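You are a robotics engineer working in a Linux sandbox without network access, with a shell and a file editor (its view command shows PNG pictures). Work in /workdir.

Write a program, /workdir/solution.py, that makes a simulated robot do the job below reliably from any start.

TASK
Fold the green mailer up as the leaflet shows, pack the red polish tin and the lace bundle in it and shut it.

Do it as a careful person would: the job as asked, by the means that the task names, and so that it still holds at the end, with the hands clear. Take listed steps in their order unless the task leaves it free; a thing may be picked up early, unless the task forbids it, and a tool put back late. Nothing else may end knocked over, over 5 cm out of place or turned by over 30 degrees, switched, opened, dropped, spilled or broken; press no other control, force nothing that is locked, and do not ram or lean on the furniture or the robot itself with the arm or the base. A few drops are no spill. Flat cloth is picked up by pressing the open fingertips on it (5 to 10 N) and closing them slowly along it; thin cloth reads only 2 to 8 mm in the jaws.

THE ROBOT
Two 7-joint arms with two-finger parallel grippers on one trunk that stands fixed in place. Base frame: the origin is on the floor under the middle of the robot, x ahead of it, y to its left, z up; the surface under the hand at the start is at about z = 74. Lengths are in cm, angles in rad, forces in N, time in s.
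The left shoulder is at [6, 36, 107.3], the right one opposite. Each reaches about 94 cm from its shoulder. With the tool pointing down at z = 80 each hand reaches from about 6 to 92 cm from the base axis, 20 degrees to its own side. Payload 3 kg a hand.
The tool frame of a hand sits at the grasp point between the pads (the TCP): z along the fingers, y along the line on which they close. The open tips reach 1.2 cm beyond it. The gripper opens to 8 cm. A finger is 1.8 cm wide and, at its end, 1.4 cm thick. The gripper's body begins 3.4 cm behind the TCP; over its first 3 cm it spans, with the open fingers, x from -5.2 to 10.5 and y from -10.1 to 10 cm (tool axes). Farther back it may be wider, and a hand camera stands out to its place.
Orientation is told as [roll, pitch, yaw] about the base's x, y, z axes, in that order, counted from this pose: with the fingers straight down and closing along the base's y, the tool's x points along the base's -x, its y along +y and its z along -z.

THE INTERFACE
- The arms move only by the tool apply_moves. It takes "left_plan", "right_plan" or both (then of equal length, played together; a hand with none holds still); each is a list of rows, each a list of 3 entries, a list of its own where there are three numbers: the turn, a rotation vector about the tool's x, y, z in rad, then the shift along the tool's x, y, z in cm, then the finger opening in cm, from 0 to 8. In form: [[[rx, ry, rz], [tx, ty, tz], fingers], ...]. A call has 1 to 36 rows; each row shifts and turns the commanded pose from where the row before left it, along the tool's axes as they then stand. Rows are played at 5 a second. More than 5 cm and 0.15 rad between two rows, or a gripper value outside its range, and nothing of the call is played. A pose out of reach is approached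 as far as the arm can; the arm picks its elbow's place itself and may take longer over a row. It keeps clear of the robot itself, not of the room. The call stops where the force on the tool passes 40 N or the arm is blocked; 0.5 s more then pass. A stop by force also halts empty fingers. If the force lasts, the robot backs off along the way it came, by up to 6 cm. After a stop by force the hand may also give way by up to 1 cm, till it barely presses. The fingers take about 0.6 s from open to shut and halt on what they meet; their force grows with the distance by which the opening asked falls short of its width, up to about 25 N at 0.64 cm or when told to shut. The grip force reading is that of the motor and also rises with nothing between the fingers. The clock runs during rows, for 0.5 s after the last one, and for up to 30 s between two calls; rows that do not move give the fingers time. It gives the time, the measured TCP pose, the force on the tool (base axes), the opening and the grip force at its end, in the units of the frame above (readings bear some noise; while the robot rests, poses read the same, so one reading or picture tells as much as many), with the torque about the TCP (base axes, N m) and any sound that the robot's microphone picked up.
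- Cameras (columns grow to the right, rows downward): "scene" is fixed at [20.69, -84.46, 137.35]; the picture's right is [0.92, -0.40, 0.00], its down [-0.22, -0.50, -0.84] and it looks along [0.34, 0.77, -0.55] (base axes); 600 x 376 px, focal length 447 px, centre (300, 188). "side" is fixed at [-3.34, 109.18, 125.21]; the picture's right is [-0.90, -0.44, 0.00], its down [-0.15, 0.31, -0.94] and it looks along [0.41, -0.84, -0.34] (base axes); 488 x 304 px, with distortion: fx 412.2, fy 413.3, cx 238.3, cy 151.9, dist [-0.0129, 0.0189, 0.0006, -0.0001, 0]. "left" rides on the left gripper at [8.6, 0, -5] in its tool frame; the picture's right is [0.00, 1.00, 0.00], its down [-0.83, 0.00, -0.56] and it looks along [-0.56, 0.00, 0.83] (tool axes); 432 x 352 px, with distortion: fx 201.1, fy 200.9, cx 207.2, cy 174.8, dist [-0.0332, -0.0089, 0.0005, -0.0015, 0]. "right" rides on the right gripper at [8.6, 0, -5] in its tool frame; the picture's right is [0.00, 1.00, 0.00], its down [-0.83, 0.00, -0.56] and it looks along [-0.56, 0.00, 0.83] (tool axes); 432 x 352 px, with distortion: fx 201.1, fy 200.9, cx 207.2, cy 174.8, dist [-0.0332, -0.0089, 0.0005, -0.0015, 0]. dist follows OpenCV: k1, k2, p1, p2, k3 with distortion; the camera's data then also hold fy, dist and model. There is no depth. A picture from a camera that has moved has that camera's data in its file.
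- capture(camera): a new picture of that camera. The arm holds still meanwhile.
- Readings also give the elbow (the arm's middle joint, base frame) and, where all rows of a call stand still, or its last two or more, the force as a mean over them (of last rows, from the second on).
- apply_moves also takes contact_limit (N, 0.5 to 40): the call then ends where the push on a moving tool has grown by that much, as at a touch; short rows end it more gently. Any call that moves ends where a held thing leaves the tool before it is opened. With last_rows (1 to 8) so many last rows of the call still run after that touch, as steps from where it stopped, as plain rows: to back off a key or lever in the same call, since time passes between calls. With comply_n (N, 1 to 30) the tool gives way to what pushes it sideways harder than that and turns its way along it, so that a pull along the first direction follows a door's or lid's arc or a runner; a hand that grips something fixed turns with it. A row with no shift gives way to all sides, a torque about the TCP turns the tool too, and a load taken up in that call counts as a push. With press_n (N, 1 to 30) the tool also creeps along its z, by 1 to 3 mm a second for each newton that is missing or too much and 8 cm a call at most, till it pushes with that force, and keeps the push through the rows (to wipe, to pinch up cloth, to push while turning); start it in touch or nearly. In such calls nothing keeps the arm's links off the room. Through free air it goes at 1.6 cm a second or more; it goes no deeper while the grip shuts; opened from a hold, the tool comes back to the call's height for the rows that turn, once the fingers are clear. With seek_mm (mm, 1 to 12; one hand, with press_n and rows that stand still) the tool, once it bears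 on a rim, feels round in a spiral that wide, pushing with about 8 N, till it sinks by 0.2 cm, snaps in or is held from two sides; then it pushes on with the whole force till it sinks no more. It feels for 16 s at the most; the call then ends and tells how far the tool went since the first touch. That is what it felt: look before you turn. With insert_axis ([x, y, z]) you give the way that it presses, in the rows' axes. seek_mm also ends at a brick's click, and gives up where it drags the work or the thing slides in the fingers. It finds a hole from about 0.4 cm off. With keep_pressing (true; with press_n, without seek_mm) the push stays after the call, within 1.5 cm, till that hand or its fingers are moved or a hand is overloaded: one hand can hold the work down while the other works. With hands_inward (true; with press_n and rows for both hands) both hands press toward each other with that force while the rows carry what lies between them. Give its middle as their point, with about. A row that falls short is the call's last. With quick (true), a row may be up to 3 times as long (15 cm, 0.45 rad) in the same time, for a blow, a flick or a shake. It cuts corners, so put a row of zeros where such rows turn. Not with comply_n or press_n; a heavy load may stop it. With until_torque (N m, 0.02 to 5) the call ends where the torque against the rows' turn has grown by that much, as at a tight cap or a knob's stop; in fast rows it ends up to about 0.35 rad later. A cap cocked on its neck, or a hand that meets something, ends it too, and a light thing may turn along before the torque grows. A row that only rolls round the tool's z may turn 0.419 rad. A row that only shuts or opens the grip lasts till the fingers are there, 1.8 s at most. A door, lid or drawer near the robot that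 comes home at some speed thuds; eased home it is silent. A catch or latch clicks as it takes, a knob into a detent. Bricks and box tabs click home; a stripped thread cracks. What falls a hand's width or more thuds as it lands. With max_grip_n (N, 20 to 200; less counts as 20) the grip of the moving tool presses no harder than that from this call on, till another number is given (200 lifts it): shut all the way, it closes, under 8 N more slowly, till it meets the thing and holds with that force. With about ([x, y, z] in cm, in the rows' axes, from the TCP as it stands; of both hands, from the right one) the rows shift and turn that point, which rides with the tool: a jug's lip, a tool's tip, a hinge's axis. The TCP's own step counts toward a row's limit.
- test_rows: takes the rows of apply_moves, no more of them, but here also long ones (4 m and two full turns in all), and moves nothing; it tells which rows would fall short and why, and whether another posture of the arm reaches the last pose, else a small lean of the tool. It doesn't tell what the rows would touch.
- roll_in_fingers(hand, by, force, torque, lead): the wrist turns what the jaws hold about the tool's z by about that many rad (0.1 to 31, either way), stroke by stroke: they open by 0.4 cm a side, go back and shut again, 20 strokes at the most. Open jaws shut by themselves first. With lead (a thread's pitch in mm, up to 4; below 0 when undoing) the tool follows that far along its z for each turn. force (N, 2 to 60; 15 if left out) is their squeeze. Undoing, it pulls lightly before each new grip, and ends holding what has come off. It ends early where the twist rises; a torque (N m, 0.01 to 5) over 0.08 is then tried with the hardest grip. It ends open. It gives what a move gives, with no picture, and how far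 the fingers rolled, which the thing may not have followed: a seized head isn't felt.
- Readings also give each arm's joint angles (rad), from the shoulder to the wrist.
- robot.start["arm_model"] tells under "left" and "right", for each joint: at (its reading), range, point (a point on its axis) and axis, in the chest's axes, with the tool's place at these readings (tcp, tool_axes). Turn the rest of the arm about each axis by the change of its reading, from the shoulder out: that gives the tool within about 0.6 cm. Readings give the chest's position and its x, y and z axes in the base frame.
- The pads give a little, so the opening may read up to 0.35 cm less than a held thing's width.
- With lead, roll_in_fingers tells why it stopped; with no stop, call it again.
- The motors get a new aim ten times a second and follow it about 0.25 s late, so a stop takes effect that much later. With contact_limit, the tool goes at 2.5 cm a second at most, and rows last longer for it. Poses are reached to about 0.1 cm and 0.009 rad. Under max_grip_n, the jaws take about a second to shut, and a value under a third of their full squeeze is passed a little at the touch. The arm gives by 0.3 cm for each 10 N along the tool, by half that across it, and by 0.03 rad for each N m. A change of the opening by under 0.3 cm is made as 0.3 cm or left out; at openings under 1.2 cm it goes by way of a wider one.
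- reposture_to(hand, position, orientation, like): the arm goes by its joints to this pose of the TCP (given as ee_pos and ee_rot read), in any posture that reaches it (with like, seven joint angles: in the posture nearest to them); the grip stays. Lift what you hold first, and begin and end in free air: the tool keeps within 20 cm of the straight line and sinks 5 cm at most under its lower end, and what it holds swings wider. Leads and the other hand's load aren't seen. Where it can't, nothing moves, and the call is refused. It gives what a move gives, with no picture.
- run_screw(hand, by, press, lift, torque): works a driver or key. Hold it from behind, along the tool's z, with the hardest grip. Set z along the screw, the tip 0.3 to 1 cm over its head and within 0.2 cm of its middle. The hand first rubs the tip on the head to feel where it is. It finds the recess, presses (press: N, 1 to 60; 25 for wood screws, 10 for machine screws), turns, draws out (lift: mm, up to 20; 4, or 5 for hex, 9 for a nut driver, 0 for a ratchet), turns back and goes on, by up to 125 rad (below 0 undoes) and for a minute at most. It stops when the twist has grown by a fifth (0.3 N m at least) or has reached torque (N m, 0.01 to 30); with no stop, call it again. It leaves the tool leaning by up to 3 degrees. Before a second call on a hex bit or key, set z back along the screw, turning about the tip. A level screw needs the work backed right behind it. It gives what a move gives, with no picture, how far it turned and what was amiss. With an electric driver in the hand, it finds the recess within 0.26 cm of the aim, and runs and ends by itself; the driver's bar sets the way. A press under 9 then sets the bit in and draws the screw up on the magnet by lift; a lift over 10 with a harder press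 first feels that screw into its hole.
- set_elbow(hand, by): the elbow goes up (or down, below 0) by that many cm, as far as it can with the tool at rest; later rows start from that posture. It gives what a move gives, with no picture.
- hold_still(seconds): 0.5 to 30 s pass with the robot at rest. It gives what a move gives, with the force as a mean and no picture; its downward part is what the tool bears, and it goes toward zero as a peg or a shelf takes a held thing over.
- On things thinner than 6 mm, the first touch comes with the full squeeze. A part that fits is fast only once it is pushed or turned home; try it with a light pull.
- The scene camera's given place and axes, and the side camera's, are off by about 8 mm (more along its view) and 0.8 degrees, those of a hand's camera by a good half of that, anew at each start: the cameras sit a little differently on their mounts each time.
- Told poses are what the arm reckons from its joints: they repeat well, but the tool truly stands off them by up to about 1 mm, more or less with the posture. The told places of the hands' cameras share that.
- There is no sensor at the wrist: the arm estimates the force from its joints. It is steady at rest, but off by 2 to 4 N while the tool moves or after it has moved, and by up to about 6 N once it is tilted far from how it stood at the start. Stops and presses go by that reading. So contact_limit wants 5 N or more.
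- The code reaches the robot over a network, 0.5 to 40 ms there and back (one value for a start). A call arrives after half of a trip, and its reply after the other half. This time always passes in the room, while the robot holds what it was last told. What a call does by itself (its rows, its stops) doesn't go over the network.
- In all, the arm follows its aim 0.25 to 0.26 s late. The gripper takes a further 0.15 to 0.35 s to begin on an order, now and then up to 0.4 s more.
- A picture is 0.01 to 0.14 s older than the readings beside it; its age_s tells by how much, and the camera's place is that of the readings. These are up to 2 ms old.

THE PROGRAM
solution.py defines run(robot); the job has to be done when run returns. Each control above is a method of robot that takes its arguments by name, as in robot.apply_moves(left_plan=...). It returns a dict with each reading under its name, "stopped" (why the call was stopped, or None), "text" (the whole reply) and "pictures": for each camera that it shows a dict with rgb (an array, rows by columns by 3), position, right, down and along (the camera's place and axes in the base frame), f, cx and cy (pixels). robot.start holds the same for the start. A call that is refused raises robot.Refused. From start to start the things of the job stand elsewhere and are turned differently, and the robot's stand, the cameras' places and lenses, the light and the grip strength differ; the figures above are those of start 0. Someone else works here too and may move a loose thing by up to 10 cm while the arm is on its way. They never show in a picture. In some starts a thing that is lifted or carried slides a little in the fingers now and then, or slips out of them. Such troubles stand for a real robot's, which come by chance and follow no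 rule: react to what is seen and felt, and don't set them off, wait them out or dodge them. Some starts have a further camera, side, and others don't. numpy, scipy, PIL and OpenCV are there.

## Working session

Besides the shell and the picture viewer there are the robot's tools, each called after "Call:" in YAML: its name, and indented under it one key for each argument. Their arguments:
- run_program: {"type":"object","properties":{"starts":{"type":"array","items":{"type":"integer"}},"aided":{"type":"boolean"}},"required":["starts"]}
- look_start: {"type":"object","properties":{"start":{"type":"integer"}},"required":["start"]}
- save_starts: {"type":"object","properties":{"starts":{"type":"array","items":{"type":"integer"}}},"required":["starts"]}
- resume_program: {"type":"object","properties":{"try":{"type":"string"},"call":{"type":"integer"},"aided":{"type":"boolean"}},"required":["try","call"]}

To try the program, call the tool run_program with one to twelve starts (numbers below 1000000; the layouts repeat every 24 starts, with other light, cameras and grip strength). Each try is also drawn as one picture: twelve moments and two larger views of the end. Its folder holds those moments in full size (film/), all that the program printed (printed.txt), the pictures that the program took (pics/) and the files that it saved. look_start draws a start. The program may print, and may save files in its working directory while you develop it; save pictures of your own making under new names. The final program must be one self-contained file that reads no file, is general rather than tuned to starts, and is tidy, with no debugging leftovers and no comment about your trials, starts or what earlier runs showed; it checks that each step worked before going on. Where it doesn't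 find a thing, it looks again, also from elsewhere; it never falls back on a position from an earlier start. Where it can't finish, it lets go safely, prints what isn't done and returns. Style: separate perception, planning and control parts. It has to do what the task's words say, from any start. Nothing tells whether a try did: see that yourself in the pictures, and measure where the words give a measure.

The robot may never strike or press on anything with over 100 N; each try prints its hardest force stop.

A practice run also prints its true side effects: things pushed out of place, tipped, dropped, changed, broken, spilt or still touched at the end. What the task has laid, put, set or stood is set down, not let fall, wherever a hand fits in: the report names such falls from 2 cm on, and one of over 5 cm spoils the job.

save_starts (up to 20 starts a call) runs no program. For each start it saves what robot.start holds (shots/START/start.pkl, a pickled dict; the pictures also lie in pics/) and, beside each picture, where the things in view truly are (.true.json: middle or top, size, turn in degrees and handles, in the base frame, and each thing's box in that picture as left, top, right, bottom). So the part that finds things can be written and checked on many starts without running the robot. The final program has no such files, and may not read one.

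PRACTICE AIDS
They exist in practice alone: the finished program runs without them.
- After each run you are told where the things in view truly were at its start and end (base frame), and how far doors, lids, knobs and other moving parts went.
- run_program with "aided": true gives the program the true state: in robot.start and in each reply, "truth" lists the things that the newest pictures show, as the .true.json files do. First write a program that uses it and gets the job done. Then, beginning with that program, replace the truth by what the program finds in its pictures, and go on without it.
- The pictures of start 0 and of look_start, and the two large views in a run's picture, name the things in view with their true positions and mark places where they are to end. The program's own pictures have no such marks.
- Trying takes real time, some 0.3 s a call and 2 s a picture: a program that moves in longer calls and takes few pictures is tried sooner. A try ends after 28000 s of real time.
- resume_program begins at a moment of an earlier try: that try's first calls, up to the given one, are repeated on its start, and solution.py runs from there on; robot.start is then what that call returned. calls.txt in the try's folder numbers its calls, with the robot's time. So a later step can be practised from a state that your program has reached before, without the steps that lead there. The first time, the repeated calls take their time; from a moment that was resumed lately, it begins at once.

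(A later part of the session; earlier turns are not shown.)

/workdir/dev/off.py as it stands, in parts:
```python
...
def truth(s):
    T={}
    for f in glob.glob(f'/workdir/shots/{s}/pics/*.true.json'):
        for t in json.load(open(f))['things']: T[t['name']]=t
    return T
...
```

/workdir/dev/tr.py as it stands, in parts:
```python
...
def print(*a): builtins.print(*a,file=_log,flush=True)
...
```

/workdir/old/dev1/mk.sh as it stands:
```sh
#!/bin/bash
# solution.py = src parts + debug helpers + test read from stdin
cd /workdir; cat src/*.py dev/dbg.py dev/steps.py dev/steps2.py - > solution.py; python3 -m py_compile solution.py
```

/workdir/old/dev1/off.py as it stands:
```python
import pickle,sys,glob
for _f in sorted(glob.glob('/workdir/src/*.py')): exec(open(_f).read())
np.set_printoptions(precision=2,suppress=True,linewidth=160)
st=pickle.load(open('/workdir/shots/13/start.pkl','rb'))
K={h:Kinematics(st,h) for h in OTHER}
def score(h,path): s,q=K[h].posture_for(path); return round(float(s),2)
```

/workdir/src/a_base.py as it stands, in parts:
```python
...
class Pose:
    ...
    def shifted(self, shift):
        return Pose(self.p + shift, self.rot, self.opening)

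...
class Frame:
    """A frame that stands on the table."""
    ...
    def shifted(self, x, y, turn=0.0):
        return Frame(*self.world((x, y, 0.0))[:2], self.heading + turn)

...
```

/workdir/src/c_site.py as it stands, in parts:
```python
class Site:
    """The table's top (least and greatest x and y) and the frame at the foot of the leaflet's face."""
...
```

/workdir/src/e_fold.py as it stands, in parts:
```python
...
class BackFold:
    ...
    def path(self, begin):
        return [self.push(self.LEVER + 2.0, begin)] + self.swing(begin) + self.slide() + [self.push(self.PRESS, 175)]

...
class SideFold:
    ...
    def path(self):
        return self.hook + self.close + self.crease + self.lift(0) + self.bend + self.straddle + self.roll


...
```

```bash
cd /workdir && cat src/f_place* src/c_site* src/g_hands*
```

```text
# =========================================================================== planning: places

def aimed(target, camera, tilt, distance):
    """A hand pose whose camera sees a point over the fingers; tilt makes it look more steeply down."""
    rot = lean(camera, -tilt) @ down(camera)
    return Pose(target - rot @ (CAMERA + distance * np.array([-sin(24), 0.0, cos(24)])), rot, 8.0)


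def viewing(box, hand, ahead=0.0):
    """The pose from which a hand's camera usually overlooks the mailer."""
    camera = 180.0 - 65.0 * SIDE_OF[hand]
    return Pose(box.world((ahead, 0.0, 0.0)) + 12.0 * toward(camera), down(camera), 8.0).over(OVERHEAD)


def overviews(hand):
    """Views over the table: first those that between the two hands show most of it."""
    return [aimed(np.array([x, y * SIDE_OF[hand], TABLE]), 180.0, 28.0, distance)
            for x, y, distance in ((48, 22, 50), (63, 20, 50), (45, 44, 42), (50, 0, 42), (62, 40, 42))]


def calibration_views(box, hand):
    """Views of the flat blank from several sides and distances."""
    return [aimed(box.world((5.0, 0.0, 0.0)), 180.0 - turn * SIDE_OF[hand], tilt, distance) for turn, tilt, distance in (
        (-10, 22, 42), (25, 15, 23), (55, 0, 34), (80, 10, 23), (115, 15, 38), (150, 25, 25), (-20, 10, 24))]


def stroke_work(box):
    """The paths (hand, poses) of a stage of the job, for a mailer at this place."""
    back, handle = BackFold(box), HandleFold(box, -1)
    return [(LEFT, [back.start] + back.stroke), (RIGHT, [handle.start, handle.grip]), (LEFT, [handle.holder])]


def front_work(box):
    front, grip = FrontFold(box), HandleFold(box, -1).grip
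    return [(RIGHT, [grip] + front.retreat(front.tilt(grip, front.TILT))), (LEFT, [front.catch] + front.lower + front.fold)]


def back_work(box):
    back = BackFold(box)
    return [(LEFT, back.path(18)), (RIGHT, [back.holder]),
            (RIGHT, [front_grip(box, RIGHT, deg) for deg in (55, 90)]), (LEFT, [FrontFold(box).at(90)])]


def side_work(box, side):
    hand, holder = HAND_ON[side], HAND_ON[-side]
    return [(hand, ear_sweep(box, side, True)[0]), (hand, SideFold(box, side).path()),
            (hand, back_ear_hook(box, side)[0]), (hand, ear_sweep(box, side, False)[0]),
            (holder, [front_grip(box, holder)])]


def packing_work(box):
    grips = {(name, side): grasp(name, box.shifted(-9.0, 26.0 * side, 180), 0, OFFSET[name])
             for name, side in ((LACE, -1), (TIN, 1))}
    return [(HAND_ON[side], packing_way(box, name, side, grip, OFFSET[name])) for (name, side), grip in grips.items()]


def closing_work(box):
    return [(LEFT, sum(lid_tuck(box), [])),
            (LEFT, [flap_grip(box, 0, 0).backed(6.0)] + [flap_grip(box, 0, deg) for deg in (0, 55, 110)])
            ] + [(hand, path) for hand, side in SIDE_OF.items()
                 for path in ([side_grip(box, hand)], sum(wing_fold(box, side), []))]


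# holds on the flat blank: hand, side and the heading of the hand's camera. The stages begin with the first.
HOLDS = list(itertools.product((RIGHT, LEFT), (-1, 1), (180, 0)))

# stage: its work, the place that suits the arms best, and the angles that the mailer has by then
STANDING = {FRONT: 90, BACK: 90}
HALF_DONE = {**STANDING, OUTER[1]: 90, RIDGE[1]: 90, INNER[1]: 90, FRONT_EAR[1]: 90, BACK_EAR[1]: 90}
OPEN_BOX = {**HALF_DONE, OUTER[-1]: 90, RIDGE[-1]: 90, INNER[-1]: 90, FRONT_EAR[-1]: 90, BACK_EAR[-1]: 90}
STAGES = {
    "stroke": (stroke_work, Frame(45, 7, 32), {}),
    "front": (front_work, Frame(45, 7, 32), {}),
    "back": (back_work, Frame(45, 7, 32), {}),
    1: (lambda box: side_work(box, 1), Frame(53, 8, 2), STANDING),
    -1: (lambda box: side_work(box, -1), Frame(53, 8, 2), HALF_DONE),
    "packing": (packing_work, Frame(53, 8, 2), OPEN_BOX),
    "closing": (closing_work, Frame(53, 8, 2), OPEN_BOX)}


def footprint(box, angles):
    """Points along the edges of the mailer's panels."""
    corners = [faces[1] for faces in panel_faces(angles).values()]
    return box.world(np.vstack([c + share * (np.roll(c, 1, 0) - c) for c in corners for share in (0, 0.33, 0.67)]))


def surroundings(box):
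    """Points of the table around the folded box, where a hand has no room to pick a thing up."""
    return box.world([(x, y, 0.0) for x in range(-12, 21, 4) for y in range(-20, 21, 4)])


def grasp(name, place, turn, offset, tilt=0.0):
    """The open fingers astride a loose thing, offset along it toward the camera and leaning away from that."""
    return place.pose(offset * toward(turn) + (0.0, 0.0, 0.55 + sin(tilt)), lean(turn, -tilt) @ down(turn),
                      8.0 if name == TIN else 6.0)


def parking_way(spot, grip):
    """Toward the robot first, which is away from the leaflet."""
    x, y, _ = spot - grip.p
    return [grip.shifted(shift) for shift in ((0, 0, CARRIED), (min(x + 5.0, 0.0), 0, CARRIED), (x, y, CARRIED), (x, y, 0))]


def packing_way(box, name, side, grip, offset):
    """Low round the lid's wing, over the rim from the front, and down into one half of the box.

    The hand's body has to stay over the rim and off the lid; so the lace bundle goes in aslant, held near its end.
    """
    slot = box.shifted(-1.2, 3.4 * side, 180) if name == TIN else box.shifted(0.25, 3.2 * side, 180 - 29 * side)
    put = grasp(name, slot, 0.0, offset).raised(1.65)
    x, y, z = box.local(grip.raised(CARRIED).p)
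    if abs(y) > 14.0:
        low = [Pose(box.world((x, np.sign(y) * max(abs(y), 26.0), z)), grip.rot, 0.0)] * int(x > -9.0) + [
            Pose(box.world((-9.0, np.sign(y) * 26.0, z)), put.rot, 0.0)]
    else:
        low = [Pose(box.world((min(x, -19.0), y, z)), put.rot, 0.0)]
    return [grip.raised(CARRIED)] + low + [
        low[-1].raised(8.0 - CARRIED), put.raised(6.4).shifted(box.rot @ (-4.0, 0.0, 0.0)), put.raised(5.6), put]


class Planner:
    """Chooses where on the table the work is done, so that the arms reach it and keep off the leaflet."""

    GOOD = 0.25     # ease of the arms at which the search ends

    def __init__(self, arms, site):
        self.arms, self.site = arms, site

    def ease(self, work, needed=0.0):
        """The worst ease of the arms over some work, less near the leaflet; below 0 where it cannot be done."""
        paths = [self.arms[hand].way_up(path[0])[::-1] + path for hand, path in work]
        hulls = [pose.hull() for path in paths for pose in dense(path[0], path, 5.0, 20.0)]
        worst = 0.125 * (self.site.leaflet_gap(np.vstack(hulls)) - 1.0)
        for hand, path in work:
            if worst < needed:
                break
            worst = min(worst, self.arms[hand].posture_for(path)[0])
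        return worst

    def place(self, stage, here):
        """Where to do a stage: here if that will do, or else near the place that suits the arms."""
        work, best_place, angles = STAGES[stage]
        grid = itertools.product(range(-6, 13, 3), range(-9, 22, 3), range(-20, 21, 5))
        places = [Frame(*best_place.origin[:2] + (x, y), best_place.heading + turn) for x, y, turn in grid]
        places.sort(key=lambda p: p.distance(best_place, 25.0) + 1.5 * max(0.0, 12.0 - self.site.inset(p.origin)))
        best = (0.0, None)
        for place in [here] * (here.distance(best_place, 25.0) < 12.0) + places:
            if self.site.inset(place.origin) > 7.0 and self.site.leaflet_gap(footprint(place, angles)) > 3.0:
                ease = self.ease(work(place), best[0])
                for off in (1.0, -1.0):             # the mailer never gets there exactly
                    if ease > best[0]:
                        ease = min(ease, 4.0 * self.ease(work(place.shifted(0.7 * off, -0.7 * off, 1.5 * off))))
                if ease > best[0]:
                    best = (ease, place)
                if ease > self.GOOD:
                    break
        require(best[1], "there is no room on the table for the work")
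        return best[1]

    def routes(self, box, goal, angles):
        """The ways, as frames, by which the mailer gets to a goal without brushing the leaflet."""
        needed = min(2.5, self.site.leaflet_gap(footprint(box, angles)) - 0.3)
        pivots = [goal.origin + (x, y, 0) for x, y in ((0, 0), (0, 8), (8, 0), (0, 16), (8, 10), (8, -10), (16, 0))]
        turns = [[Frame(x, y, box.heading), Frame(x, y, goal.heading)] for x, y, _ in pivots]
        for stops in [[]] + [[start.blend(end, 0.5)] for start, end in turns[:2]] + turns:
            legs = zip([box] + stops, stops + [goal])
            frames = [a.blend(b, share) for a, b in legs
                      for share in np.linspace(0.0, 1.0, 2 + int(a.distance(b, 25.0) / 4.0))[1:]]
            if all(self.site.leaflet_gap(footprint(frame, angles)) > needed and self.site.inset(frame.origin) > 4.0
                   for frame in frames[::-1]):
                yield frames

    def route(self, box, goal, angles):
        frames = next(self.routes(box, goal, angles), None)
        require(frames, "the mailer cannot be brought past the leaflet")
        return frames

    def handles(self, box, holds, shunned=()):
        """The ways (a hold, and the heading of the other hand's camera) to take the flat blank, the best first."""
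        ways = []
        for hold in holds:
            hand, options = hold[0], []
            for way in (hold + (-90,), hold + (90,)):
                fold = HandleFold(box, *way[1:])
                crossed = SIDE_OF[hand] * (fold.grip.p[1] - fold.holder.p[1]) < -4.0
                if not crossed and self.site.inset(fold.start.p) > -3.0:
                    ease = self.ease([(hand, [fold.start, fold.grip]), (OTHER[hand], [fold.holder])])
                    if ease > 0.02:
                        options.append((min(ease, 0.25) + 0.1 * (way[3] < 0) - 0.25 * shunned.count(way), way))
            ways += sorted(options)[-1:]
        return [way for _, way in sorted(ways, reverse=True)]

    def haul(self, box, ways, goal, angles, needed):
        """One of some ways to take the blank, and a route along which that hand gets it to a goal; or None."""
        for way in ways:
            hand, fold = way[0], HandleFold(box, *way[1:])
            if self.ease([(hand, [box.carried(fold.grip, goal)])], needed) > needed:
                for route in itertools.islice(self.routes(box, goal, angles), 6):
                    drag = [fold.start, fold.grip] + [box.carried(fold.grip, frame) for frame in route]
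                    if self.ease([(hand, drag)], needed) > needed:
                        return way, route
        return None

    def next_haul(self, box, goal, angles, shunned):
        """To the goal by the usual hold; else to where that is possible; else as far round as can be."""
        ways, turn = self.handles(box, HOLDS, shunned), wrap(goal.heading - box.heading)
        spots = itertools.product((0, 6, -5, 12), (0, 8, -8, 16))
        stops = [Frame(*goal.origin[:2] + spot, goal.heading - np.sign(turn) * short)
                 for spot in spots for short in (*range(-15, int(abs(turn)), 15), abs(turn))]
        stops.sort(key=lambda stop: stop.distance(goal, 35.0))

        def hauls():
            for needed in (0.15, 0.02):
                yield self.haul(box, [way for way in ways if way[:3] == HOLDS[0]], goal, angles, needed)
            for needed, stop in itertools.product((0.15, 0.05), stops):
                if self.haul(stop, self.handles(stop, HOLDS[:1]), goal, angles, needed):
                    yield self.haul(box, ways, stop, angles, needed)
            for needed, stop in itertools.product((0.15, 0.02), stops):
                if stop.distance(box) > 4.0:
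                    yield self.haul(box, ways, stop, angles, needed)

        haul = next(filter(None, hauls()), None)
        require(haul, "neither hand can take the blank")
        return haul

    def busy_points(self, route, places, angles, way=None):
        """Points low over the table that the mailer and the hands pass, along a route and until the box is packed."""
        points, box = [footprint(frame, angles) for frame in route], route[-1]
        if way:
            points += [HandleFold(frame, *way[1:]).grip.hull() for frame in route]
            points += [HandleFold(route[0], *way[1:]).start.hull()]
        for stage, place in places.items():
            angles = {**angles, **STAGES[stage][2]}
            points += [footprint(frame, angles) for frame in self.route(box, place, angles)]
            points += [pose.hull() for _, path in STAGES[stage][0](place) for pose in path]
            box = place
        points = np.vstack(points + [surroundings(box)])
        return points[points[:, 2] < TABLE + 4.5, :2]

    def transfer(self, name, place, way, packing):
        """How easily a loose thing can be taken along a way, by which hand and with which grasp."""
        hands = [hand for hand in OTHER if SIDE_OF[hand] * place.origin[1] > -12.0]
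        hands.sort(key=lambda hand: -SIDE_OF[hand] * place.origin[1])
        turns = (0, 180) if name == LACE else (0, 45, -45, 90, -90, 180)
        best = (0.0, None, None)
        for tilt, hand, turn in itertools.product((0,) if packing else (0, 22), hands, turns):
            style = (turn, OFFSET[name] * packing, tilt)
            grip = grasp(name, place, *style)
            ease = self.ease([(hand, [grip.raised(9.0), grip] + way(hand, grip))], best[0])
            if ease > best[0]:
                best = (ease, hand, style)
            if ease > self.GOOD:
                break
        return best

    def parking(self, name, place, busy, box):
        """The nearest place for a loose thing that is clear of some points, and from which it can be packed."""
        spots = np.array(list(itertools.product(range(28, 75, 3), range(-57, 61, 3), (TABLE,))))
        spots = [spot for spot in spots[np.argsort(np.linalg.norm(spots - place.origin, axis=1))]
                 if self.site.inset(spot) > 8.0 and self.site.leaflet_gap(spot[None]) > 13.0
                 and np.linalg.norm(busy - spot[:2], axis=1).min() > RADIUS[name] + 5.0
                 and all(np.linalg.norm((spot - arm.shoulder)[:2]) > 30.0 for arm in self.arms.values())]
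        best = (0.0, None)
        for spot in spots[:12] + spots[12:60:4]:
            ease = self.transfer(name, Frame(*spot[:2], place.heading), lambda hand, grip: packing_way(
                box, name, SIDE_OF[hand], grip, OFFSET[name]), True)[0]
            if ease > best[0]:
                ease = min(ease, self.transfer(name, place, lambda hand, grip: parking_way(spot, grip), False)[0])
                best = max(best, (ease, spot), key=lambda option: option[0])
            if best[0] > self.GOOD:
                break
        require(best[0] > 0.0, f"there is no free place for the {name}")
        return best[1]

class Site:
    """The table's top (least and greatest x and y) and the frame at the foot of the leaflet's face."""

    LEAFLET_HALF, LEAFLET_DEPTH, LEAFLET_HEIGHT, LEAFLET_LEAN = 21.0, 19.3, 26.5, 27.0

    def __init__(self, low, high, leaflet):
        self.low, self.high, self.leaflet = np.array(low, float), np.array(high, float), leaflet

    @classmethod
    def leaflet_corners(cls, leaflet):
        """The corners of the leaflet's face, then those of its stand."""
        half, high = cls.LEAFLET_HALF, cls.LEAFLET_HEIGHT
        back = high * sin(cls.LEAFLET_LEAN) / cos(cls.LEAFLET_LEAN)
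        return leaflet.world([(0, -half, 0), (0, half, 0), (back, half, high), (back, -half, high),
                              (cls.LEAFLET_DEPTH, -half, 0), (cls.LEAFLET_DEPTH, half, 0)])

    def inset(self, point):
        """How far a point lies inside the table's edges."""
        return float(min(*(point[:2] - self.low), *(self.high - point[:2])))

    def leaflet_gap(self, points):
        """How near the nearest of some points comes to the leaflet."""
        x, y, z = self.leaflet.local(points).T
        gaps = np.array([z * sin(self.LEAFLET_LEAN) - x * cos(self.LEAFLET_LEAN), x - self.LEAFLET_DEPTH,
                         np.abs(y) - self.LEAFLET_HALF, z - self.LEAFLET_HEIGHT])
        return float((np.linalg.norm(np.maximum(gaps, 0.0), axis=0) + np.minimum(gaps.max(axis=0), 0.0)).min())


# ============================================================================= control: hands

class Hands:
    """Moves the two hands through poses in the base frame."""

    STIFFNESS = 28.0    # N for each cm that a hand is sent into what it touches

    def __init__(self, robot):
        self.robot, self.state = robot, robot.start
        self.arm = {hand: Kinematics(robot.start, hand) for hand in OTHER}
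        self.aim = {hand: self.measured(hand) for hand in OTHER}
        self.rest_force = {hand: np.zeros(3) for hand in OTHER}
        self.bearing = {hand: 0.0 for hand in OTHER}
        self.clicked = False

    def measured(self, hand):
        rot = Rotation.from_euler("xyz", self.state[hand + "_ee_rot"]).as_matrix() @ TOOL_DOWN
        return Pose(self.state[hand + "_ee_pos"], rot, np.clip(self.opening(hand), 0.0, 8.0))

    def opening(self, hand):
        return self.state[hand + "_opening"]

    def joints(self, hand):
        return np.array(self.state[hand + "_joint angles"])

    def force(self, hand):
        return np.array(self.state[hand + "_ft_force"]) - self.rest_force[hand]

    def tare(self, hand):
        self.rest_force[hand] = np.array(self.state[hand + "_ft_force"])

    def row(self, hand, pose):
        here, self.aim[hand] = self.aim[hand], pose
        return [rotvec(here.rot.T @ pose.rot).tolist(), (here.rot.T @ (pose.p - here.p)).tolist(), pose.opening]

    def play(self, hand, path, step=3.0, turn=7.0, despite_loss=True, **options):
        """Plays a pose or a list of poses. Tells why it stopped early, if it did."""
        poses, other, jolts = dense(self.aim[hand], path if isinstance(path, list) else [path], step, turn), OTHER[hand], 0
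        while poses:
            size = int(np.ceil(len(poses) / np.ceil(len(poses) / 36)))
            rows = [self.row(hand, pose) for pose in poses[:size]]
            self.state = self.robot.apply_moves(**{hand + "_plan": rows}, **options)
            self.clicked |= "click" in self.state["text"]
            why = self.state["stopped"] or next((key for key in self.state if "out of reach" in key), None)
            if why:
                size = min(size, int(re.search(r"row (\d+)|$", why).group(1) or size))
                self.aim[hand] = self.measured(hand).opened(poses[size - 1].opening)
                if f"({other} hand)" in why:            # the work has slipped under the hand that holds it down
                    self.aim[other], jolts = self.measured(other).opened(self.aim[other].opening), jolts + 1
                    if jolts > 2 or not self.bearing[other]:
                        return why
                    self.press(other, 0.7 * self.bearing[other])
                elif not (despite_loss and "held thing left" in why):      # a panel may well spring off the pads
                    return why
                poses = poses[:size] + dense(self.aim[hand], poses[size - 1:], step, turn)
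            poses = poses[size:]
        return None

    def move(self, hand, path, step=3.0, turn=7.0, **options):
        """Like play, but a stop is a failure."""
        why = self.play(hand, path, step, turn, **options)
        require(not why, f"the {hand} hand was stopped: {why}")

    def set_fingers(self, hand, opening, **options):
        self.move(hand, [self.aim[hand].opened(opening)] * 4, **options)

    def pinch(self, hand, pose, what):
        """Shuts the fingers at this pose and checks that they hold card."""
        self.move(hand, [pose.opened(1.5)] * 3 + [pose] * 4, 1.0)
        self.check_hold(hand, what)

    def check_hold(self, hand, what):
        require(0.15 < self.opening(hand) < 1.25, f"the {hand} hand does not hold the {what}")

    def press(self, hand, newtons, travel=1.2):
        """Sends the hand down (or up) until it bears on the work with this force."""
        floor, self.bearing[hand] = self.aim[hand].p[2] - travel, newtons
        for _ in range(8):
            missing, room = newtons - self.force(hand)[2], self.aim[hand].p[2] - floor
            if abs(missing) < 2.5 or room < 0.05:
                break
            self.move(hand, self.aim[hand].raised(-min(room, np.clip(missing / self.STIFFNESS, -0.6, 0.6))), 0.15)

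    def bear_down(self, hand, pose, newtons, until_click=False):
        """Presses straight down from a pose, steering against the arm's sideways give."""
        outward = toward(bearing(pose.p - self.arm[hand].shoulder))
        for _ in range(14):
            force, here, aim = self.force(hand)[2], self.measured(hand), self.aim[hand]
            if force > newtons - 2.0 or (until_click and self.clicked):
                break
            sink = min(0.18, (newtons - force) / self.STIFFNESS + 0.03)
            shift = (pose.p - here.p) * (1, 1, 0) - (0, 0, sink) - 0.35 * sink * (force > 3.0) * outward
            if self.play(hand, Pose(aim.p + shift, pose.rot @ here.rot.T @ aim.rot, aim.opening), 0.15):
                break

    def rise(self, hand):
        """Up until the whole hand is overhead, as far as the arm reaches."""
        self.bearing[hand] = 0.0
        for _ in range(3):
            if self.aim[hand].hull()[:, 2].min() > OVERHEAD - 0.3:
                break
            why = self.play(hand, self.arm[hand].way_up(self.aim[hand]), 4.5)
            if not why or self.aim[hand].hull()[:, 2].min() > TABLE + 20.0:
                break
            self.play(hand, self.arm[hand].eased(self.aim[hand]))

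    def park(self, hand):
        """Takes a hand up and out to its own side."""
        self.rise(hand)
        self.play(hand, self.arm[hand].parked(self.aim[hand]), 4.5)

    def fly(self, hand, path):
        """Goes overhead to over the first pose of a path, in a posture that suits the whole path."""
        arm = self.arm[hand]
        descent = arm.way_up(path[0])[::-1]
        self.rise(hand)
        way = [pose.over(OVERHEAD) for pose in dense(self.aim[hand], descent[:1], 8.0, 20.0)]
        direct, _ = arm.follow(self.joints(hand), way + dense(descent[0], descent + path, 8.0, 20.0))
        if direct < 0.45:
            score, posture = arm.posture_for(path)
            require(max(score, direct) >= 0.0, f"the {hand} hand cannot reach its work")
            if score > direct + 0.1 or direct < 0.0:
                self.park(hand)
                self.reposture(hand, arm.parked(path[0]), posture)
                way = []
        self.move(hand, way + descent, 4.5, 8.0)

    def reposture(self, hand, pose, posture):
        angles = Rotation.from_matrix(pose.rot @ TOOL_DOWN.T).as_euler("xyz")
        try:
            self.state = self.robot.reposture_to(hand=hand, position=pose.p.tolist(),
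                                                 orientation=angles.tolist(), like=posture.tolist())
        except self.robot.Refused as refusal:
            raise Failure(f"the {hand} arm cannot change its posture: {refusal}") from None
        self.aim[hand] = self.measured(hand).opened(self.aim[hand].opening)
```

```bash
cd /workdir && cat dev/mk.sh dev/tr.py dev/layouts.py dev/sum.sh; cat tmp/plan.py; ls runs | tail -30
```

```text
#!/bin/bash
# solution.py = src parts + dev files named as args + test read from stdin
cd /workdir; F=""; for f in "$@"; do F="$F dev/$f.py"; done; cat src/*.py $F - > solution.py; python3 -m py_compile solution.py


# ---- dev only
import builtins, traceback, pickle, base64, time
np.set_printoptions(precision=2, suppress=True, linewidth=170)
_log=open('log.txt','w')
def print(*a): builtins.print(*a,file=_log,flush=True)
def _ab(k): return ''.join(w[0] for w in k.split()) if ' ' in k else k
_PIV={'front wall':(-5.65,0),'back wall':(5.65,0),'left outer wall':(0,9.83),'right outer wall':(0,-9.83)}
USE_TRUTH=False; STATE=None; STOP=None; TRIES=None; QUIET=False
class Proxy:
    def __init__(s,robot,n=0): s.r=robot; s.n=n; s.start=robot.start; s.Refused=robot.Refused; s.T={}; s.fresh={}; s.rec=[]; s.take(robot.start); s.peak=0
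    def take(s,rep):
        s.fresh={t['name'].replace('green mailer ',''):t for t in rep.get('truth') or []}; s.T.update(s.fresh); s.t=rep.get('time_s') or getattr(s,'__dict__').get('t',0)
    def __getattr__(s,name):
        f=getattr(s.r,name)
        def g(**k):
            s.n+=1; rep=f(**k); s.take(rep)
            if name=='capture': return rep
            detail(rep,k)
            if rep.get('stopped'): print('   !',s.n,rep['stopped'][:110])
            for key in rep:
                if 'out of reach' in key: print('   !',s.n,key[:60])
            if 'heard' in rep['text']: print('   ~',s.n,re.search('heard[^\n]*',rep['text']).group(0)[:60])
            s.peak=max(s.peak,*[np.linalg.norm(rep[h+'_ft_force']) for h in OTHER])
            return rep
        return g
    def box(s,T):
        m=T.get('green mailer')
        if not m: return None
        M=Frame(*m['centre'][:2],wrap(m['yaw']+90)); A=[(0,0)]+[p for k,p in _PIV.items() if k in T]; B=[m['centre'][:2]]+[T[k]['pivot'][:2] for k in _PIV if k in T]
        if len(A)>2 and m['tilt']<2:
            A=np.array(A);B=np.array(B); x=A-A.mean(0); c=B-B.mean(0)
            th=np.degrees(np.arctan2((x[:,0]*c[:,1]-x[:,1]*c[:,0]).sum(),(x*c).sum())); th=M.heading+np.clip(wrap(th-M.heading),-.5,.5)
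            M=Frame(*(B.mean(0)-yaw(th)[:2,:2]@A.mean(0)),th)
        return M
def _angles(T): return {k:t['now'] for k,t in T.items() if 'now' in t and k in PANELS}
def _fs(f): return '(%.1f,%.1f,%.0f)'%(*f.origin[:2],f.heading) if f else '?'
P=None; JOB=None; _last={}; _det=open('detail.txt','w'); _dl={}
def detail(rep,k):
    import sys
    f=sys._getframe(2); names=[]
    while f:
        if f.f_code.co_name not in('play','move','act','achieve','run','<lambda>','g'): names.append('%s:%d'%(f.f_code.co_name,f.f_lineno) if not names else f.f_code.co_name)
        if len(names)>1: break
        f=f.f_back
    a=_angles(P.fresh); ch=' '.join('%s=%.0f'%(_ab(n),v) for n,v in a.items() if abs(v-_dl.get(n,0))>1.2); _dl.update({n:v for n,v in a.items() if abs(v-_dl.get(n,0))>1.2})
    B=JOB.box or Frame(0,0,0); m=P.fresh.get('green mailer'); M=P.box(P.fresh); out=[]
    for h in OTHER:
        if rep[h+'_ee_pos'][2]<100:
            p=np.array(rep[h+'_ee_pos']); out.append('%s%s(%.1f,%.1f,%.1f)F%s/%.2f'%(h[0].upper(),'*'*(h+'_plan' in k),*B.local(p),(B.rot.T@(rep[h+'_ft_force']-JOB.hands.rest_force[h])).round().astype(int),rep[h+'_opening']))
    builtins.print(P.n,'/'.join(names),*out,ch,'box%.1f,%.1f,%.0f'%(*B.local(M.origin)[:2],wrap(M.heading-B.heading)) if M else '',('tilt%d'%m['tilt']) if m and m['tilt']>1 else '',rep.get('stopped') or '',file=_det,flush=True)
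def note(tag='',all=False):
    """true angles that changed since the last note"""
    a=_angles(P.fresh); H=JOB.hands; m=P.fresh.get('green mailer')
    ch=' '.join('%s=%.0f'%(_ab(k),v) for k,v in a.items() if abs(v-(0 if all else _last.get(k,0)))>2.5); _last.update({k:v for k,v in a.items() if abs(v-_last.get(k,0))>2.5})
    print(' ',P.n,tag,'|',ch,'|',_fs(P.box(P.fresh)),('tilt%d'%m['tilt']) if m and m['tilt']>1 else '',*['%s%s/%.2f'%(h[0].upper(),(JOB.box.rot.T@H.force(h)).round().astype(int),H.opening(h)) for h in OTHER if H.aim[h].p[2]<100 and JOB.box])
_Eyes=Eyes
class Eyes(_Eyes):
    def shoot(s,hand,o):
        p=super().shoot(hand,o); p.tag=(P.n,hand,JOB.hands.opening(hand)); p.truth=P.fresh; return p
    def snap(s): return dict(box=s.box and (*s.box.origin[:2],s.box.heading),angles=dict(s.angles),moved=set(s.moved),cams={h:(c.mount,c.wood) for h,c in s.cameras.items()},site=s.site and (s.site.low,s.site.high,(*s.site.leaflet.origin[:2],s.site.leaflet.heading)))
    def record(s,kind,pictures,**k):
        T={}
        for p in pictures: T.update(p.truth)
        P.rec.append(dict(kind=kind,pics=[p.tag for p in pictures],T=T,**s.snap(),**k)); pickle.dump(P.rec,open('rec.pkl','wb')); return T
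    def calibrate(s,pictures):
        T=s.record('cal',pictures); ok=super().calibrate(pictures); M=P.box(T)
        if M: print('  cal',ok,len(pictures),M.local(s.box.origin)[:2],'%.1f'%wrap(s.box.heading-M.heading))
        return ok
    def track(s,pictures,doubtful=()):
        T=s.record('track',pictures,doubtful=doubtful); M=P.box(T); a=_angles(T); fail=None
        try: super().track(pictures,doubtful)
        except Failure as e: fail=e
        if M:
            P.fresh=T; e=M.local(s.box.origin)
            note('see %.2f,%.2f,%.1f w%.2f '%(e[0],e[1],wrap(s.box.heading-M.heading),s.wrong)+' '.join('%s%+.0f'%(_ab(k),s.angles[k]-v) for k,v in a.items() if abs(s.angles[k]-v)>(5 if 'top' not in k and 'inner' not in k else 14)))
        else: print(' ',P.n,'see w%.2f'%s.wrong,_fs(s.box),' '.join('%s=%.0f'%(_ab(k),v) for k,v in s.angles.items() if abs(v-_last.get(k,0))>4)); _last.update({k:v for k,v in s.angles.items() if abs(v-_last.get(k,0))>4})
        if USE_TRUTH and M: s.box=M; s.angles.update(a)
        elif fail: raise fail
    def contents(s,p):
        r=super().contents(p); print('  contents',r,'%.0f'%s.area); return r
    def find(s,name,pictures,floor=0.0,remember=True):
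        T=s.record('find',pictures,name=name,floor=floor); f=super().find(name,pictures,floor,remember); t=T.get('red polish tin' if name==TIN else name)
        if t:
            F=Frame(*t['centre'][:2],t['yaw'])
            if not f or not remember or f.distance(F,0)>.3: print(' ',P.n,name[:4],_fs(F),'z%.1f'%(t['centre'][2]-74),'err',f and '%s %.0f'%((f.origin-F.origin)[:2],wrap(2*(f.heading-F.heading))/2*(name==LACE)))
        else: print(' ',P.n,name[:4],f and _fs(f))
        return f
_Hands=Hands
class Hands(_Hands):
    def play(s,hand,path,*a,**k):
        a0=s.aim[hand]; why=super().play(hand,path,*a,**k)
        if why and 'reach' in why:
            goal=path[-1] if isinstance(path,list) else path; here=s.aim[hand]; o=s.aim[OTHER[hand]]
            print('     at',here.p,'z',here.rot[:,2],'x',here.rot[:,0],'goal',goal.p,'q',s.joints(hand),'other',o.p,str(s.state[why])[:200])
            try:
                r=P.r.test_rows(**{hand+'_plan':[[rotvec(here.rot.T@goal.rot).tolist(),(here.rot.T@(goal.p-here.p)).tolist(),goal.opening]]}); P.n+=1; print('     T',r['text'][:330].replace('\n',' '))
            except Exception as e: print('     T',repr(e)[:200])
        return why
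_Job=Job
class Halt(BaseException): pass
def _plain(j):
    H=j.hands
    return dict(n=P.n,eyes=j.eyes.snap(),things={k:(*f.origin[:2],f.heading) for k,f in j.eyes.things.items()},places={k:(*f.origin[:2],f.heading) for k,f in j.places.items()},
      attrs={k:v for k,v in vars(j).items() if k not in('hands','eyes','planner','places','trail')},aim={h:(a.p,a.rot,a.opening) for h,a in H.aim.items()},rest=dict(H.rest_force),model=P.start['arm_model'])
class Job(_Job):
    def achieve(s,goal,action,done,*more):
        if STATE and not getattr(P,'going',0):
            if goal!=STATE['goal']: return True
            P.going=1
        if goal==STOP: raise Halt
        def act():
            pickle.dump(dict(_plain(s),goal=goal),open('state_%d.pkl'%P.n,'wb')); print('==',P.n,goal,'t%.0f'%P.t,'peak%.0f'%P.peak); P.peak=0; action()
        ok=super().achieve(goal,act,done,*more)
        if goal=='find the things' and ok: print('  site',s.eyes.site.low,s.eyes.site.high,_fs(s.eyes.site.leaflet),*[_fs(p) for p in s.places.values()])
        return ok
def restore(j,S):
    E=j.eyes; e=S['eyes']; E.box=Frame(*e['box']); E.angles=e['angles']; E.moved=e['moved']; E.site=Site(*e['site'][:2],Frame(*e['site'][2]))
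    for h,(m,w) in e['cams'].items(): E.cameras[h].mount,E.cameras[h].wood=m,w
    E.things={k:Frame(*v) for k,v in S['things'].items()}; j.places={k:Frame(*v) for k,v in S['places'].items()}; vars(j).update(S['attrs'])
    j.hands.aim={h:Pose(*v) for h,v in S['aim'].items()}; j.hands.rest_force=S['rest']; j.planner=Planner(j.hands.arm,E.site)
def run(robot):
    global P,JOB
    P=Proxy(robot,STATE['n'] if STATE else 0)
    if STATE: P.start=dict(P.start,arm_model=STATE['model'])
    JOB=Job(P)
    if TRIES: JOB.TRIES=TRIES
    if STATE: restore(JOB,STATE)
    try: (globals().get('experiment') or (lambda j: j.run()))(JOB)
    except Halt: print('halt',P.n)
    except Exception: print(traceback.format_exc()[-900:])
    print('end',P.n,'t%.0f'%P.t,'peak%.0f'%P.peak)
_NEAR=[26,21,23.5,20,42,27.5,32.5,21.5,21,26.5,23.5,36.5,27.5,30,37.5,37.5,21,26,26,25,35,27.5,36,25]
def true_site(s):
    l=truth(s).get('leaflet'); c=(*l['centre'][:2],l['yaw']) if l else {0:(74.2,-37.9,-93),9:(83,-41,-90)}.get(s,(_NEAR[s]+52,-38,-90))
    return Site((_NEAR[s],-62),(_NEAR[s]+70,66),Frame(c[0],c[1],c[2]+90).shifted(-9.65,0))
#!/bin/bash
# sum.sh RUN : short summary of each try of a run
for d in /workdir/runs/$1*; do echo "$(basename $d): $(grep '^==' $d/log.txt | awk '{printf "%s ",$2}')| $(tail -1 $d/log.txt)"; grep -E '^Trying|^Not done|^The mailer|   !|Error|Traceback' $d/log.txt | grep -v "held thing left" | sed 's/(the readings.*//; s/stopped in row//; s/the force on the tool passed its limit//' | cut -c1-130 | sed 's/^/    /'; done
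exec(open('/workdir/dev/off.py').read()); exec(open('/workdir/dev/layouts.py').read())
from multiprocessing import Pool
fs=lambda f:'(%.0f,%.0f,%.0f)'%(*f.origin[:2],f.heading)
def f(s):
    t=time.time(); T=truth(s); m=T['green mailer']; box=Frame(*m['centre'][:2],wrap(m['yaw']+90)); P=Planner(K,true_site(s)); out='%d %s'%(s,fs(box)); places={}; p=box
    try:
        for stg in STAGES:
            q=p; p=places[stg]=P.place(stg,p); out+=(' %s:%s'%(str(stg)[:2],fs(p)) if p is not q else '')+('[%.2f]'%e if (e:=P.ease(STAGES[stg][0](p)))<.25 else '')
        b=box; t1=time.time(); first=None
        for k in range(7):
            way,r=P.next_haul(b,places['stroke'],{},[]); out+=' %s%d>%s'%(way[0],way[1],fs(r[-1]) if r[-1].distance(places['stroke'])>.1 else ''); first=first or ([b]+r,way); b=r[-1]
            if b.distance(places['stroke'])<.1 and way[:3]==(RIGHT,-1,180): break
        out+=' {%.0fs}'%(time.time()-t1)
        del places['closing']; busy=P.busy_points(first[0],places,{BACK:0},first[1])
        for n in ('red polish tin','lace bundle'):
            c=np.array(T[n]['centre']); nm=TIN if 'tin' in n else LACE; pl=Frame(*c[:2],180 if nm==TIN else 180+wrap(2*(T[n]['yaw']-180))/2)
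            if np.linalg.norm(busy-c[:2],axis=1).min()<RADIUS[nm]+2.5: spot=P.parking(nm,pl,busy,places['packing']); out+=' ->(%.0f,%.0f)%.2f'%(*spot[:2],P.transfer(nm,pl,lambda h,g:parking_way(spot,g),False)[0]); pl=Frame(*spot[:2],pl.heading)
            o=OFFSET[nm]; out+=' %.2f%s'%P.transfer(nm,pl,lambda h,g:packing_way(places['packing'],nm,SIDE_OF[h],g,o),True)[:2]
    except Failure as e: out+=' FAIL '+str(e)
    return out+' %.0fs'%(time.time()-t)
with Pool() as P:
    for r in P.imap(f,[int(a) for a in sys.argv[1:]] or range(24)): print(r.replace("'",'').replace('right','R').replace('left','L').replace(', ',','))
078_start16
078_start4
078_start7
078_start9
079_start13
080_start13
081_start13
082_start13
082_start22
082_start4
083_start0
083_start13
083_start4
084_start13
084_start16
084_start21
084_start4
084_start7
084_start9
085_start16
085_start21
085_start7
085_start9
086_start4
087_start1
087_start11
087_start16
087_start21
087_start4
087_start7
```

Call:
save_starts:
  starts: [29,30,36,38,42,44,46,47,53,54,60,62,66,68,70,71]

```text
shots/29: start.pkl, pics/000_scene.true.json, pics/000_right.true.json, pics/000_left.true.json, pics/000_side.true.json
shots/30: start.pkl, pics/000_scene.true.json, pics/000_right.true.json, pics/000_left.true.json, pics/000_side.true.json
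shots/36: start.pkl, pics/000_scene.true.json, pics/000_right.true.json, pics/000_left.true.json, pics/000_side.true.json
shots/38: start.pkl, pics/000_scene.true.json, pics/000_right.true.json, pics/000_left.true.json, pics/000_side.true.json
shots/42: start.pkl, pics/000_scene.true.json, pics/000_right.true.json, pics/000_left.true.json, pics/000_side.true.json
shots/44: start.pkl, pics/000_scene.true.json, pics/000_right.true.json, pics/000_left.true.json, pics/000_side.true.json
shots/46: start.pkl, pics/000_scene.true.json, pics/000_right.true.json, pics/000_left.true.json, pics/000_side.true.json
shots/47: start.pkl, pics/000_scene.true.json, pics/000_right.true.json, pics/000_left.true.json, pics/000_side.true.json
shots/53: start.pkl, pics/000_scene.true.json, pics/000_right.true.json, pics/000_left.true.json, pics/000_side.true.json
shots/54: start.pkl, pics/000_scene.true.json, pics/000_right.true.json, pics/000_left.true.json, pics/000_side.true.json
shots/60: start.pkl, pics/000_scene.true.json, pics/000_right.true.json, pics/000_left.true.json, pics/000_side.true.json
shots/62: start.pkl, pics/000_scene.true.json, pics/000_right.true.json, pics/000_left.true.json, pics/000_side.true.json
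shots/66: start.pkl, pics/000_scene.true.json, pics/000_right.true.json, pics/000_left.true.json, pics/000_side.true.json
shots/68: start.pkl, pics/000_scene.true.json, pics/000_right.true.json, pics/000_left.true.json, pics/000_side.true.json
shots/70: start.pkl, pics/000_scene.true.json, pics/000_right.true.json, pics/000_left.true.json, pics/000_side.true.json
shots/71: start.pkl, pics/000_scene.true.json, pics/000_right.true.json, pics/000_left.true.json, pics/000_side.true.json
```

```bash
cd /workdir && cat dev/off.py; ls shots | tr '\n' ' '
```

```text
import pickle,sys,glob,time,json
for _f in sorted(glob.glob('/workdir/src/*.py')): exec(open(_f).read())
np.set_printoptions(precision=2,suppress=True,linewidth=160)
st=pickle.load(open('/workdir/shots/13/start.pkl','rb'))
K={h:Kinematics(st,h) for h in OTHER}
def score(h,path): s,q=K[h].posture_for(path); return round(float(s),2)
def truth(s):
    T={}
    for f in glob.glob(f'/workdir/shots/{s}/pics/*.true.json'):
        for t in json.load(open(f))['things']: T[t['name']]=t
    return T
def loadpic(path,cam,opening=8.0):
    d=json.load(open(path.replace('.png','.json'))); d['rgb']=cv2.imread(path)[...,::-1].copy()
    for k in ('position','right','down','along'): d[k]=np.array(d[k])
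    p=Picture(d,cam,opening); p.bgr=cv2.undistort(cv2.imread(path),p.lens,np.array(d.get('dist',np.zeros(5)))); p.name=path.split('/')[-1][:-4]; return p
def draw(p,plates=None,sight=None,k=2,tint=True):
    im=(255*(p.bgr/255.)**.7).astype(np.uint8)
    if tint: im[~p.free]=im[~p.free]//2+(60,0,0)
    im=cv2.resize(im,None,fx=k,fy=k,interpolation=cv2.INTER_CUBIC)
    if plates is not None:
        ax,pos=p.place()
        for pl in plates:
            f=pl[0] if (pl[0,0]-pl[1,0])@(pl[0,0]-pos)<0 else pl[1]
            if ((f-pos)@ax)[:,2].min()>.5: cv2.polylines(im,[np.round(((p.pixels(f)+.5)*k-.5)*8).astype(np.int32)],True,(0,255,255),1,cv2.LINE_AA,3)
    if sight is not None:
        px=sight.rays@p.lens.T; px=px[:,:2]/px[:,2:]; m=sight.misfit(plates)
        for i,(q,e) in enumerate(zip(px,m)):
            if abs(e)>.3 or i<sight.counts[0]: cv2.circle(im,tuple(np.round((q+.5)*k-.5).astype(int).tolist()),1,(0,0,255) if abs(e)>.3 else (255,255,255),-1)
    cv2.putText(im,p.name,(3,14),0,.5,(0,255,255)); return im
def sheet(ims,n=3,out='/workdir/tmp/a.png'):
    ims=list(ims); ims+=[ims[0]*0]*(-len(ims)%n); cv2.imwrite(out,np.vstack([np.hstack(ims[i:i+n]) for i in range(0,len(ims),n)]))
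def rundir(r): return sorted(glob.glob('/workdir/runs/%s*'%r))[-1]
def picmap(d):
    """call number -> picture file"""
    caps=[int(l.split()[0]) for l in open(d+'/calls.txt') if 'capture' in l]
    fs=sorted((f for f in glob.glob(d+'/pics/*.png') if not f.split('/')[-1].startswith('000_')),key=lambda f:int(f.split('/')[-1].split('_')[0]))
    return dict(zip(caps[::-1],fs[::-1]))
def replay(d,r,M=None):
    """Eyes and pictures as they were for a record"""
    M=M or picmap(d); E=Eyes(None)
    for h,(m,w) in r['cams'].items(): E.cameras[h].mount,E.cameras[h].wood=m,w
    E.box=Frame(*r['box']); E.angles=dict(r['angles']); E.moved=set(r['moved']); E.site=Site(*r['site'][:2],Frame(*r['site'][2]))
    P=[loadpic(M[n],E.cameras[h],o) for n,h,o in r['pics']]
    for p,t in zip(P,r['pics']): p.name='%d %s'%t[:2]
    return E,P
def records(d): return pickle.load(open(d+'/rec.pkl','rb'))
0 1 10 11 12 13 14 15 16 17 18 19 2 20 21 22 23 29 3 30 36 38 4 42 44 46 47 5 53 54 6 60 62 66 68 7 70 71 8 9 
```

```bash
cd /workdir && cat > tmp/lf.py <<'E'
exec(open('/workdir/dev/off.py').read())
import os
for s in range(24):
    out=[]
    for k in (s,s+24,s+48):
        if os.path.exists(f'shots/{k}'):
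            T=truth(k); l=T.get('leaflet'); m=T['green mailer']
            out.append('%d m(%.0f,%.0f,%.0f) '%(k,*m['centre'][:2],m['yaw']+90)+(str((l['centre'][:2],l['yaw'])) if l else '-'))
    print(*out,sep=' | ')
E
OMP_NUM_THREADS=1 python3 tmp/lf.py; grep -h '  site' runs/*/log.txt | cut -c1-70 | sort | uniq | head -30
```

```text
0 m(45,11,18) -
1 m(36,15,-11) -
2 m(38,-9,20) ([72.3, -36.6], -109.0)
3 m(49,1,-15) ([76.3, -37.6], -89.0)
4 m(59,7,21) ([93.4, -29.8], -100.0)
5 m(41,-3,-26) - | 29 m(41,-3,-26) ([84.5, -31.3], -88.0) | 53 m(41,-3,-26) -
6 m(60,6,-17) - | 30 m(60,6,-17) ([84.1, -40.1], -96.0) | 54 m(60,6,-17) -
7 m(51,-6,-16) ([72.3, -48.1], -106.0)
8 m(36,13,1) ([72.3, -35.2], -88.0)
9 m(57,-2,-71) -
10 m(41,-2,7) ([69.8, -42.1], -92.0)
11 m(63,10,265) ([86.5, -22.2], -96.0)
12 m(41,-6,-33) - | 36 m(41,-6,-33) - | 60 m(41,-6,-33) ([79.5, -42.3], -97.0)
13 m(51,9,7) ([84.8, -32.5], -77.0)
14 m(52,14,-18) - | 38 m(52,14,-18) - | 62 m(52,14,-18) -
15 m(61,-3,42) ([87.8, -40.8], -94.0)
16 m(45,4,-15) ([65.7, -38.3], -72.0)
17 m(58,5,66) ([80.7, -39.3], -86.0)
18 m(44,-13,-8) - | 42 m(44,-13,-8) - | 66 m(44,-13,-8) -
19 m(45,-11,121) ([79.2, -45.0], -108.0)
20 m(52,-9,119) - | 44 m(52,-9,119) - | 68 m(52,-9,119) -
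21 m(55,10,153) ([74.1, -35.2], -81.0)
22 m(54,1,7) - | 46 m(54,1,7) - | 70 m(54,1,7) ([85.5, -39.8], -78.0)
23 m(45,2,115) - | 47 m(45,2,115) ([80.5, -42.7], -91.0) | 71 m(45,2,115) ([80.5, -42.7], -91.0)
  site [ 22. -71.] [91.5 64.5] (62.9,-45.3,-16) (45.0,7.0,32) (45.0,7.
  site [ 22. -71.] [92.  64.5] (62.8,-45.3,-16) (46.0,10.0,32) (46.0,1
  site [ 22.5 -69. ] [92.  69.5] (57.0,-40.1,14) (49.0,16.0,47) (49.0,
  site [ 22.5 -69. ] [92.  69.5] (57.1,-40.0,14) (39.0,4.0,17) (54.0,2
  site [ 22.5 -69. ] [92. 69.] (57.0,-40.1,14) (49.0,16.0,47) (40.0,19
  site [ 22.5 -70.5] [92.  64.5] (62.9,-45.3,-16) (46.0,10.0,32) (46.0
  site [ 27. -64.] [97.  74.5] (64.3,-36.7,9) (43.0,10.0,27) (40.0,10.
  site [ 27. -64.] [97.  74.5] (64.3,-36.8,9) (43.0,10.0,27) (43.0,16.
  site [ 27. -64.] [97.  74.5] (64.4,-36.8,9) (42.0,7.0,27) (39.0,-2.0
  site [ 27. -64.] [97.  74.5] (64.4,-37.5,-3) (45.1,10.8,18) (43.0,10
  site [ 27. -69.] [96.5 69.5] (73.2,-41.0,0) (46.0,10.0,32) (46.0,10.
  site [ 27. -69.] [96.5 69.5] (73.3,-41.0,0) (46.0,10.0,32) (43.0,10.
  site [ 32. -59.] [100.  76.] (75.2,-34.6,13) (46.0,10.0,32) (46.0,7.
  site [ 32. -59.] [100.5  76. ] (75.2,-34.6,13) (45.0,10.0,30) (45.0,
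  site [ 32. -59.] [100.5  76. ] (75.2,-34.6,13) (46.0,10.0,32) (46.0,
  site [ 32. -59.] [101.   75.5] (75.2,-34.6,13) (46.0,10.0,32) (46.0,
  site [ 37.  -64.5] [101.5  74.5] (76.7,-22.4,-6) (48.0,7.0,32) (48.0
  site [ 37.  -72.5] [101.5  64.5] (76.0,-41.7,12) (49.0,10.0,32) (49.
  site [ 42.  -59.5] [102.   77.5] (83.9,-28.0,-10) (52.0,10.0,32) (52
  site [ 42.  -59.5] [102.  78.] (84.0,-28.0,-10) (52.0,10.0,32) (52.0
  site [ 42.  -59.5] [102.5  78. ] (84.0,-28.0,-10) (54.0,7.0,42) (54.
```

```bash
cd /workdir && cat > dev/layouts.py <<'E'
_NEAR=[27,21,23.5,20,42,27.5,32.5,22,22.5,27,23.5,37,27.5,32,37.5,37.5,22.5,26,26,25,35,27,37,25]
_FOOT={0:(64.4,-37.5,-3),1:(65.3,-22.5,4),9:(73.3,-41,0)}
def true_site(s):
    import os
    l=next((t for k in (s,s+24,s+48) if os.path.exists(f'/workdir/shots/{k}') and (t:=truth(k).get('leaflet'))),None)
    c=(*l['centre'][:2],l['yaw']) if l else (_NEAR[s]+50,-30,-90)
    return Site((_NEAR[s],-62),(_NEAR[s]+70,66),Frame(*_FOOT[s]) if s in _FOOT else Frame(c[0],c[1],c[2]+90).shifted(-9.65,0))
E
cat runs/087_start1/log.txt | head -20; OMP_NUM_THREADS=1 timeout 500 python3 -u tmp/plan.py 1 0
```

```text
== 0 find the things t0 peak0
  cal True 12 [-0.06  0.01] -0.0
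Trying to find the things: there is no room on the table for the work.
== 54 find the things t78 peak4
  cal True 12 [-0.07  0.02] -0.0
Trying to find the things: there is no room on the table for the work.
== 106 find the things t144 peak3
  cal True 12 [-0.06  0.01] -0.0
  156 lace (31.0,-27.7,-114) z0.8 err [-0.18 -0.41] -1
Trying to find the things: there is no room on the table for the work.
Not done: find the things, break the back crease, raise the front wall, raise the back wall, fold the left ears in, lock the left wall, fold the right ears in, lock the right wall, pack the lace bundle, pack the tin, fold the tuck flap, fold the left wing, fold the right wing, shut the lid
end 160 t213 peak3
1 (36,15,-11) st:(42,7,32) FAIL there is no room on the table for the work 6s
0 (45,11,18) fr:(39,-2,17) ba:(45,7,32) 1:(53,8,2) -1:(50,5,-3) cl:(53,26,-3)[0.23] R-1> {0s} ->(61,42)0.73 0.42L ->(49,-42)0.42 0.49R 63s
```

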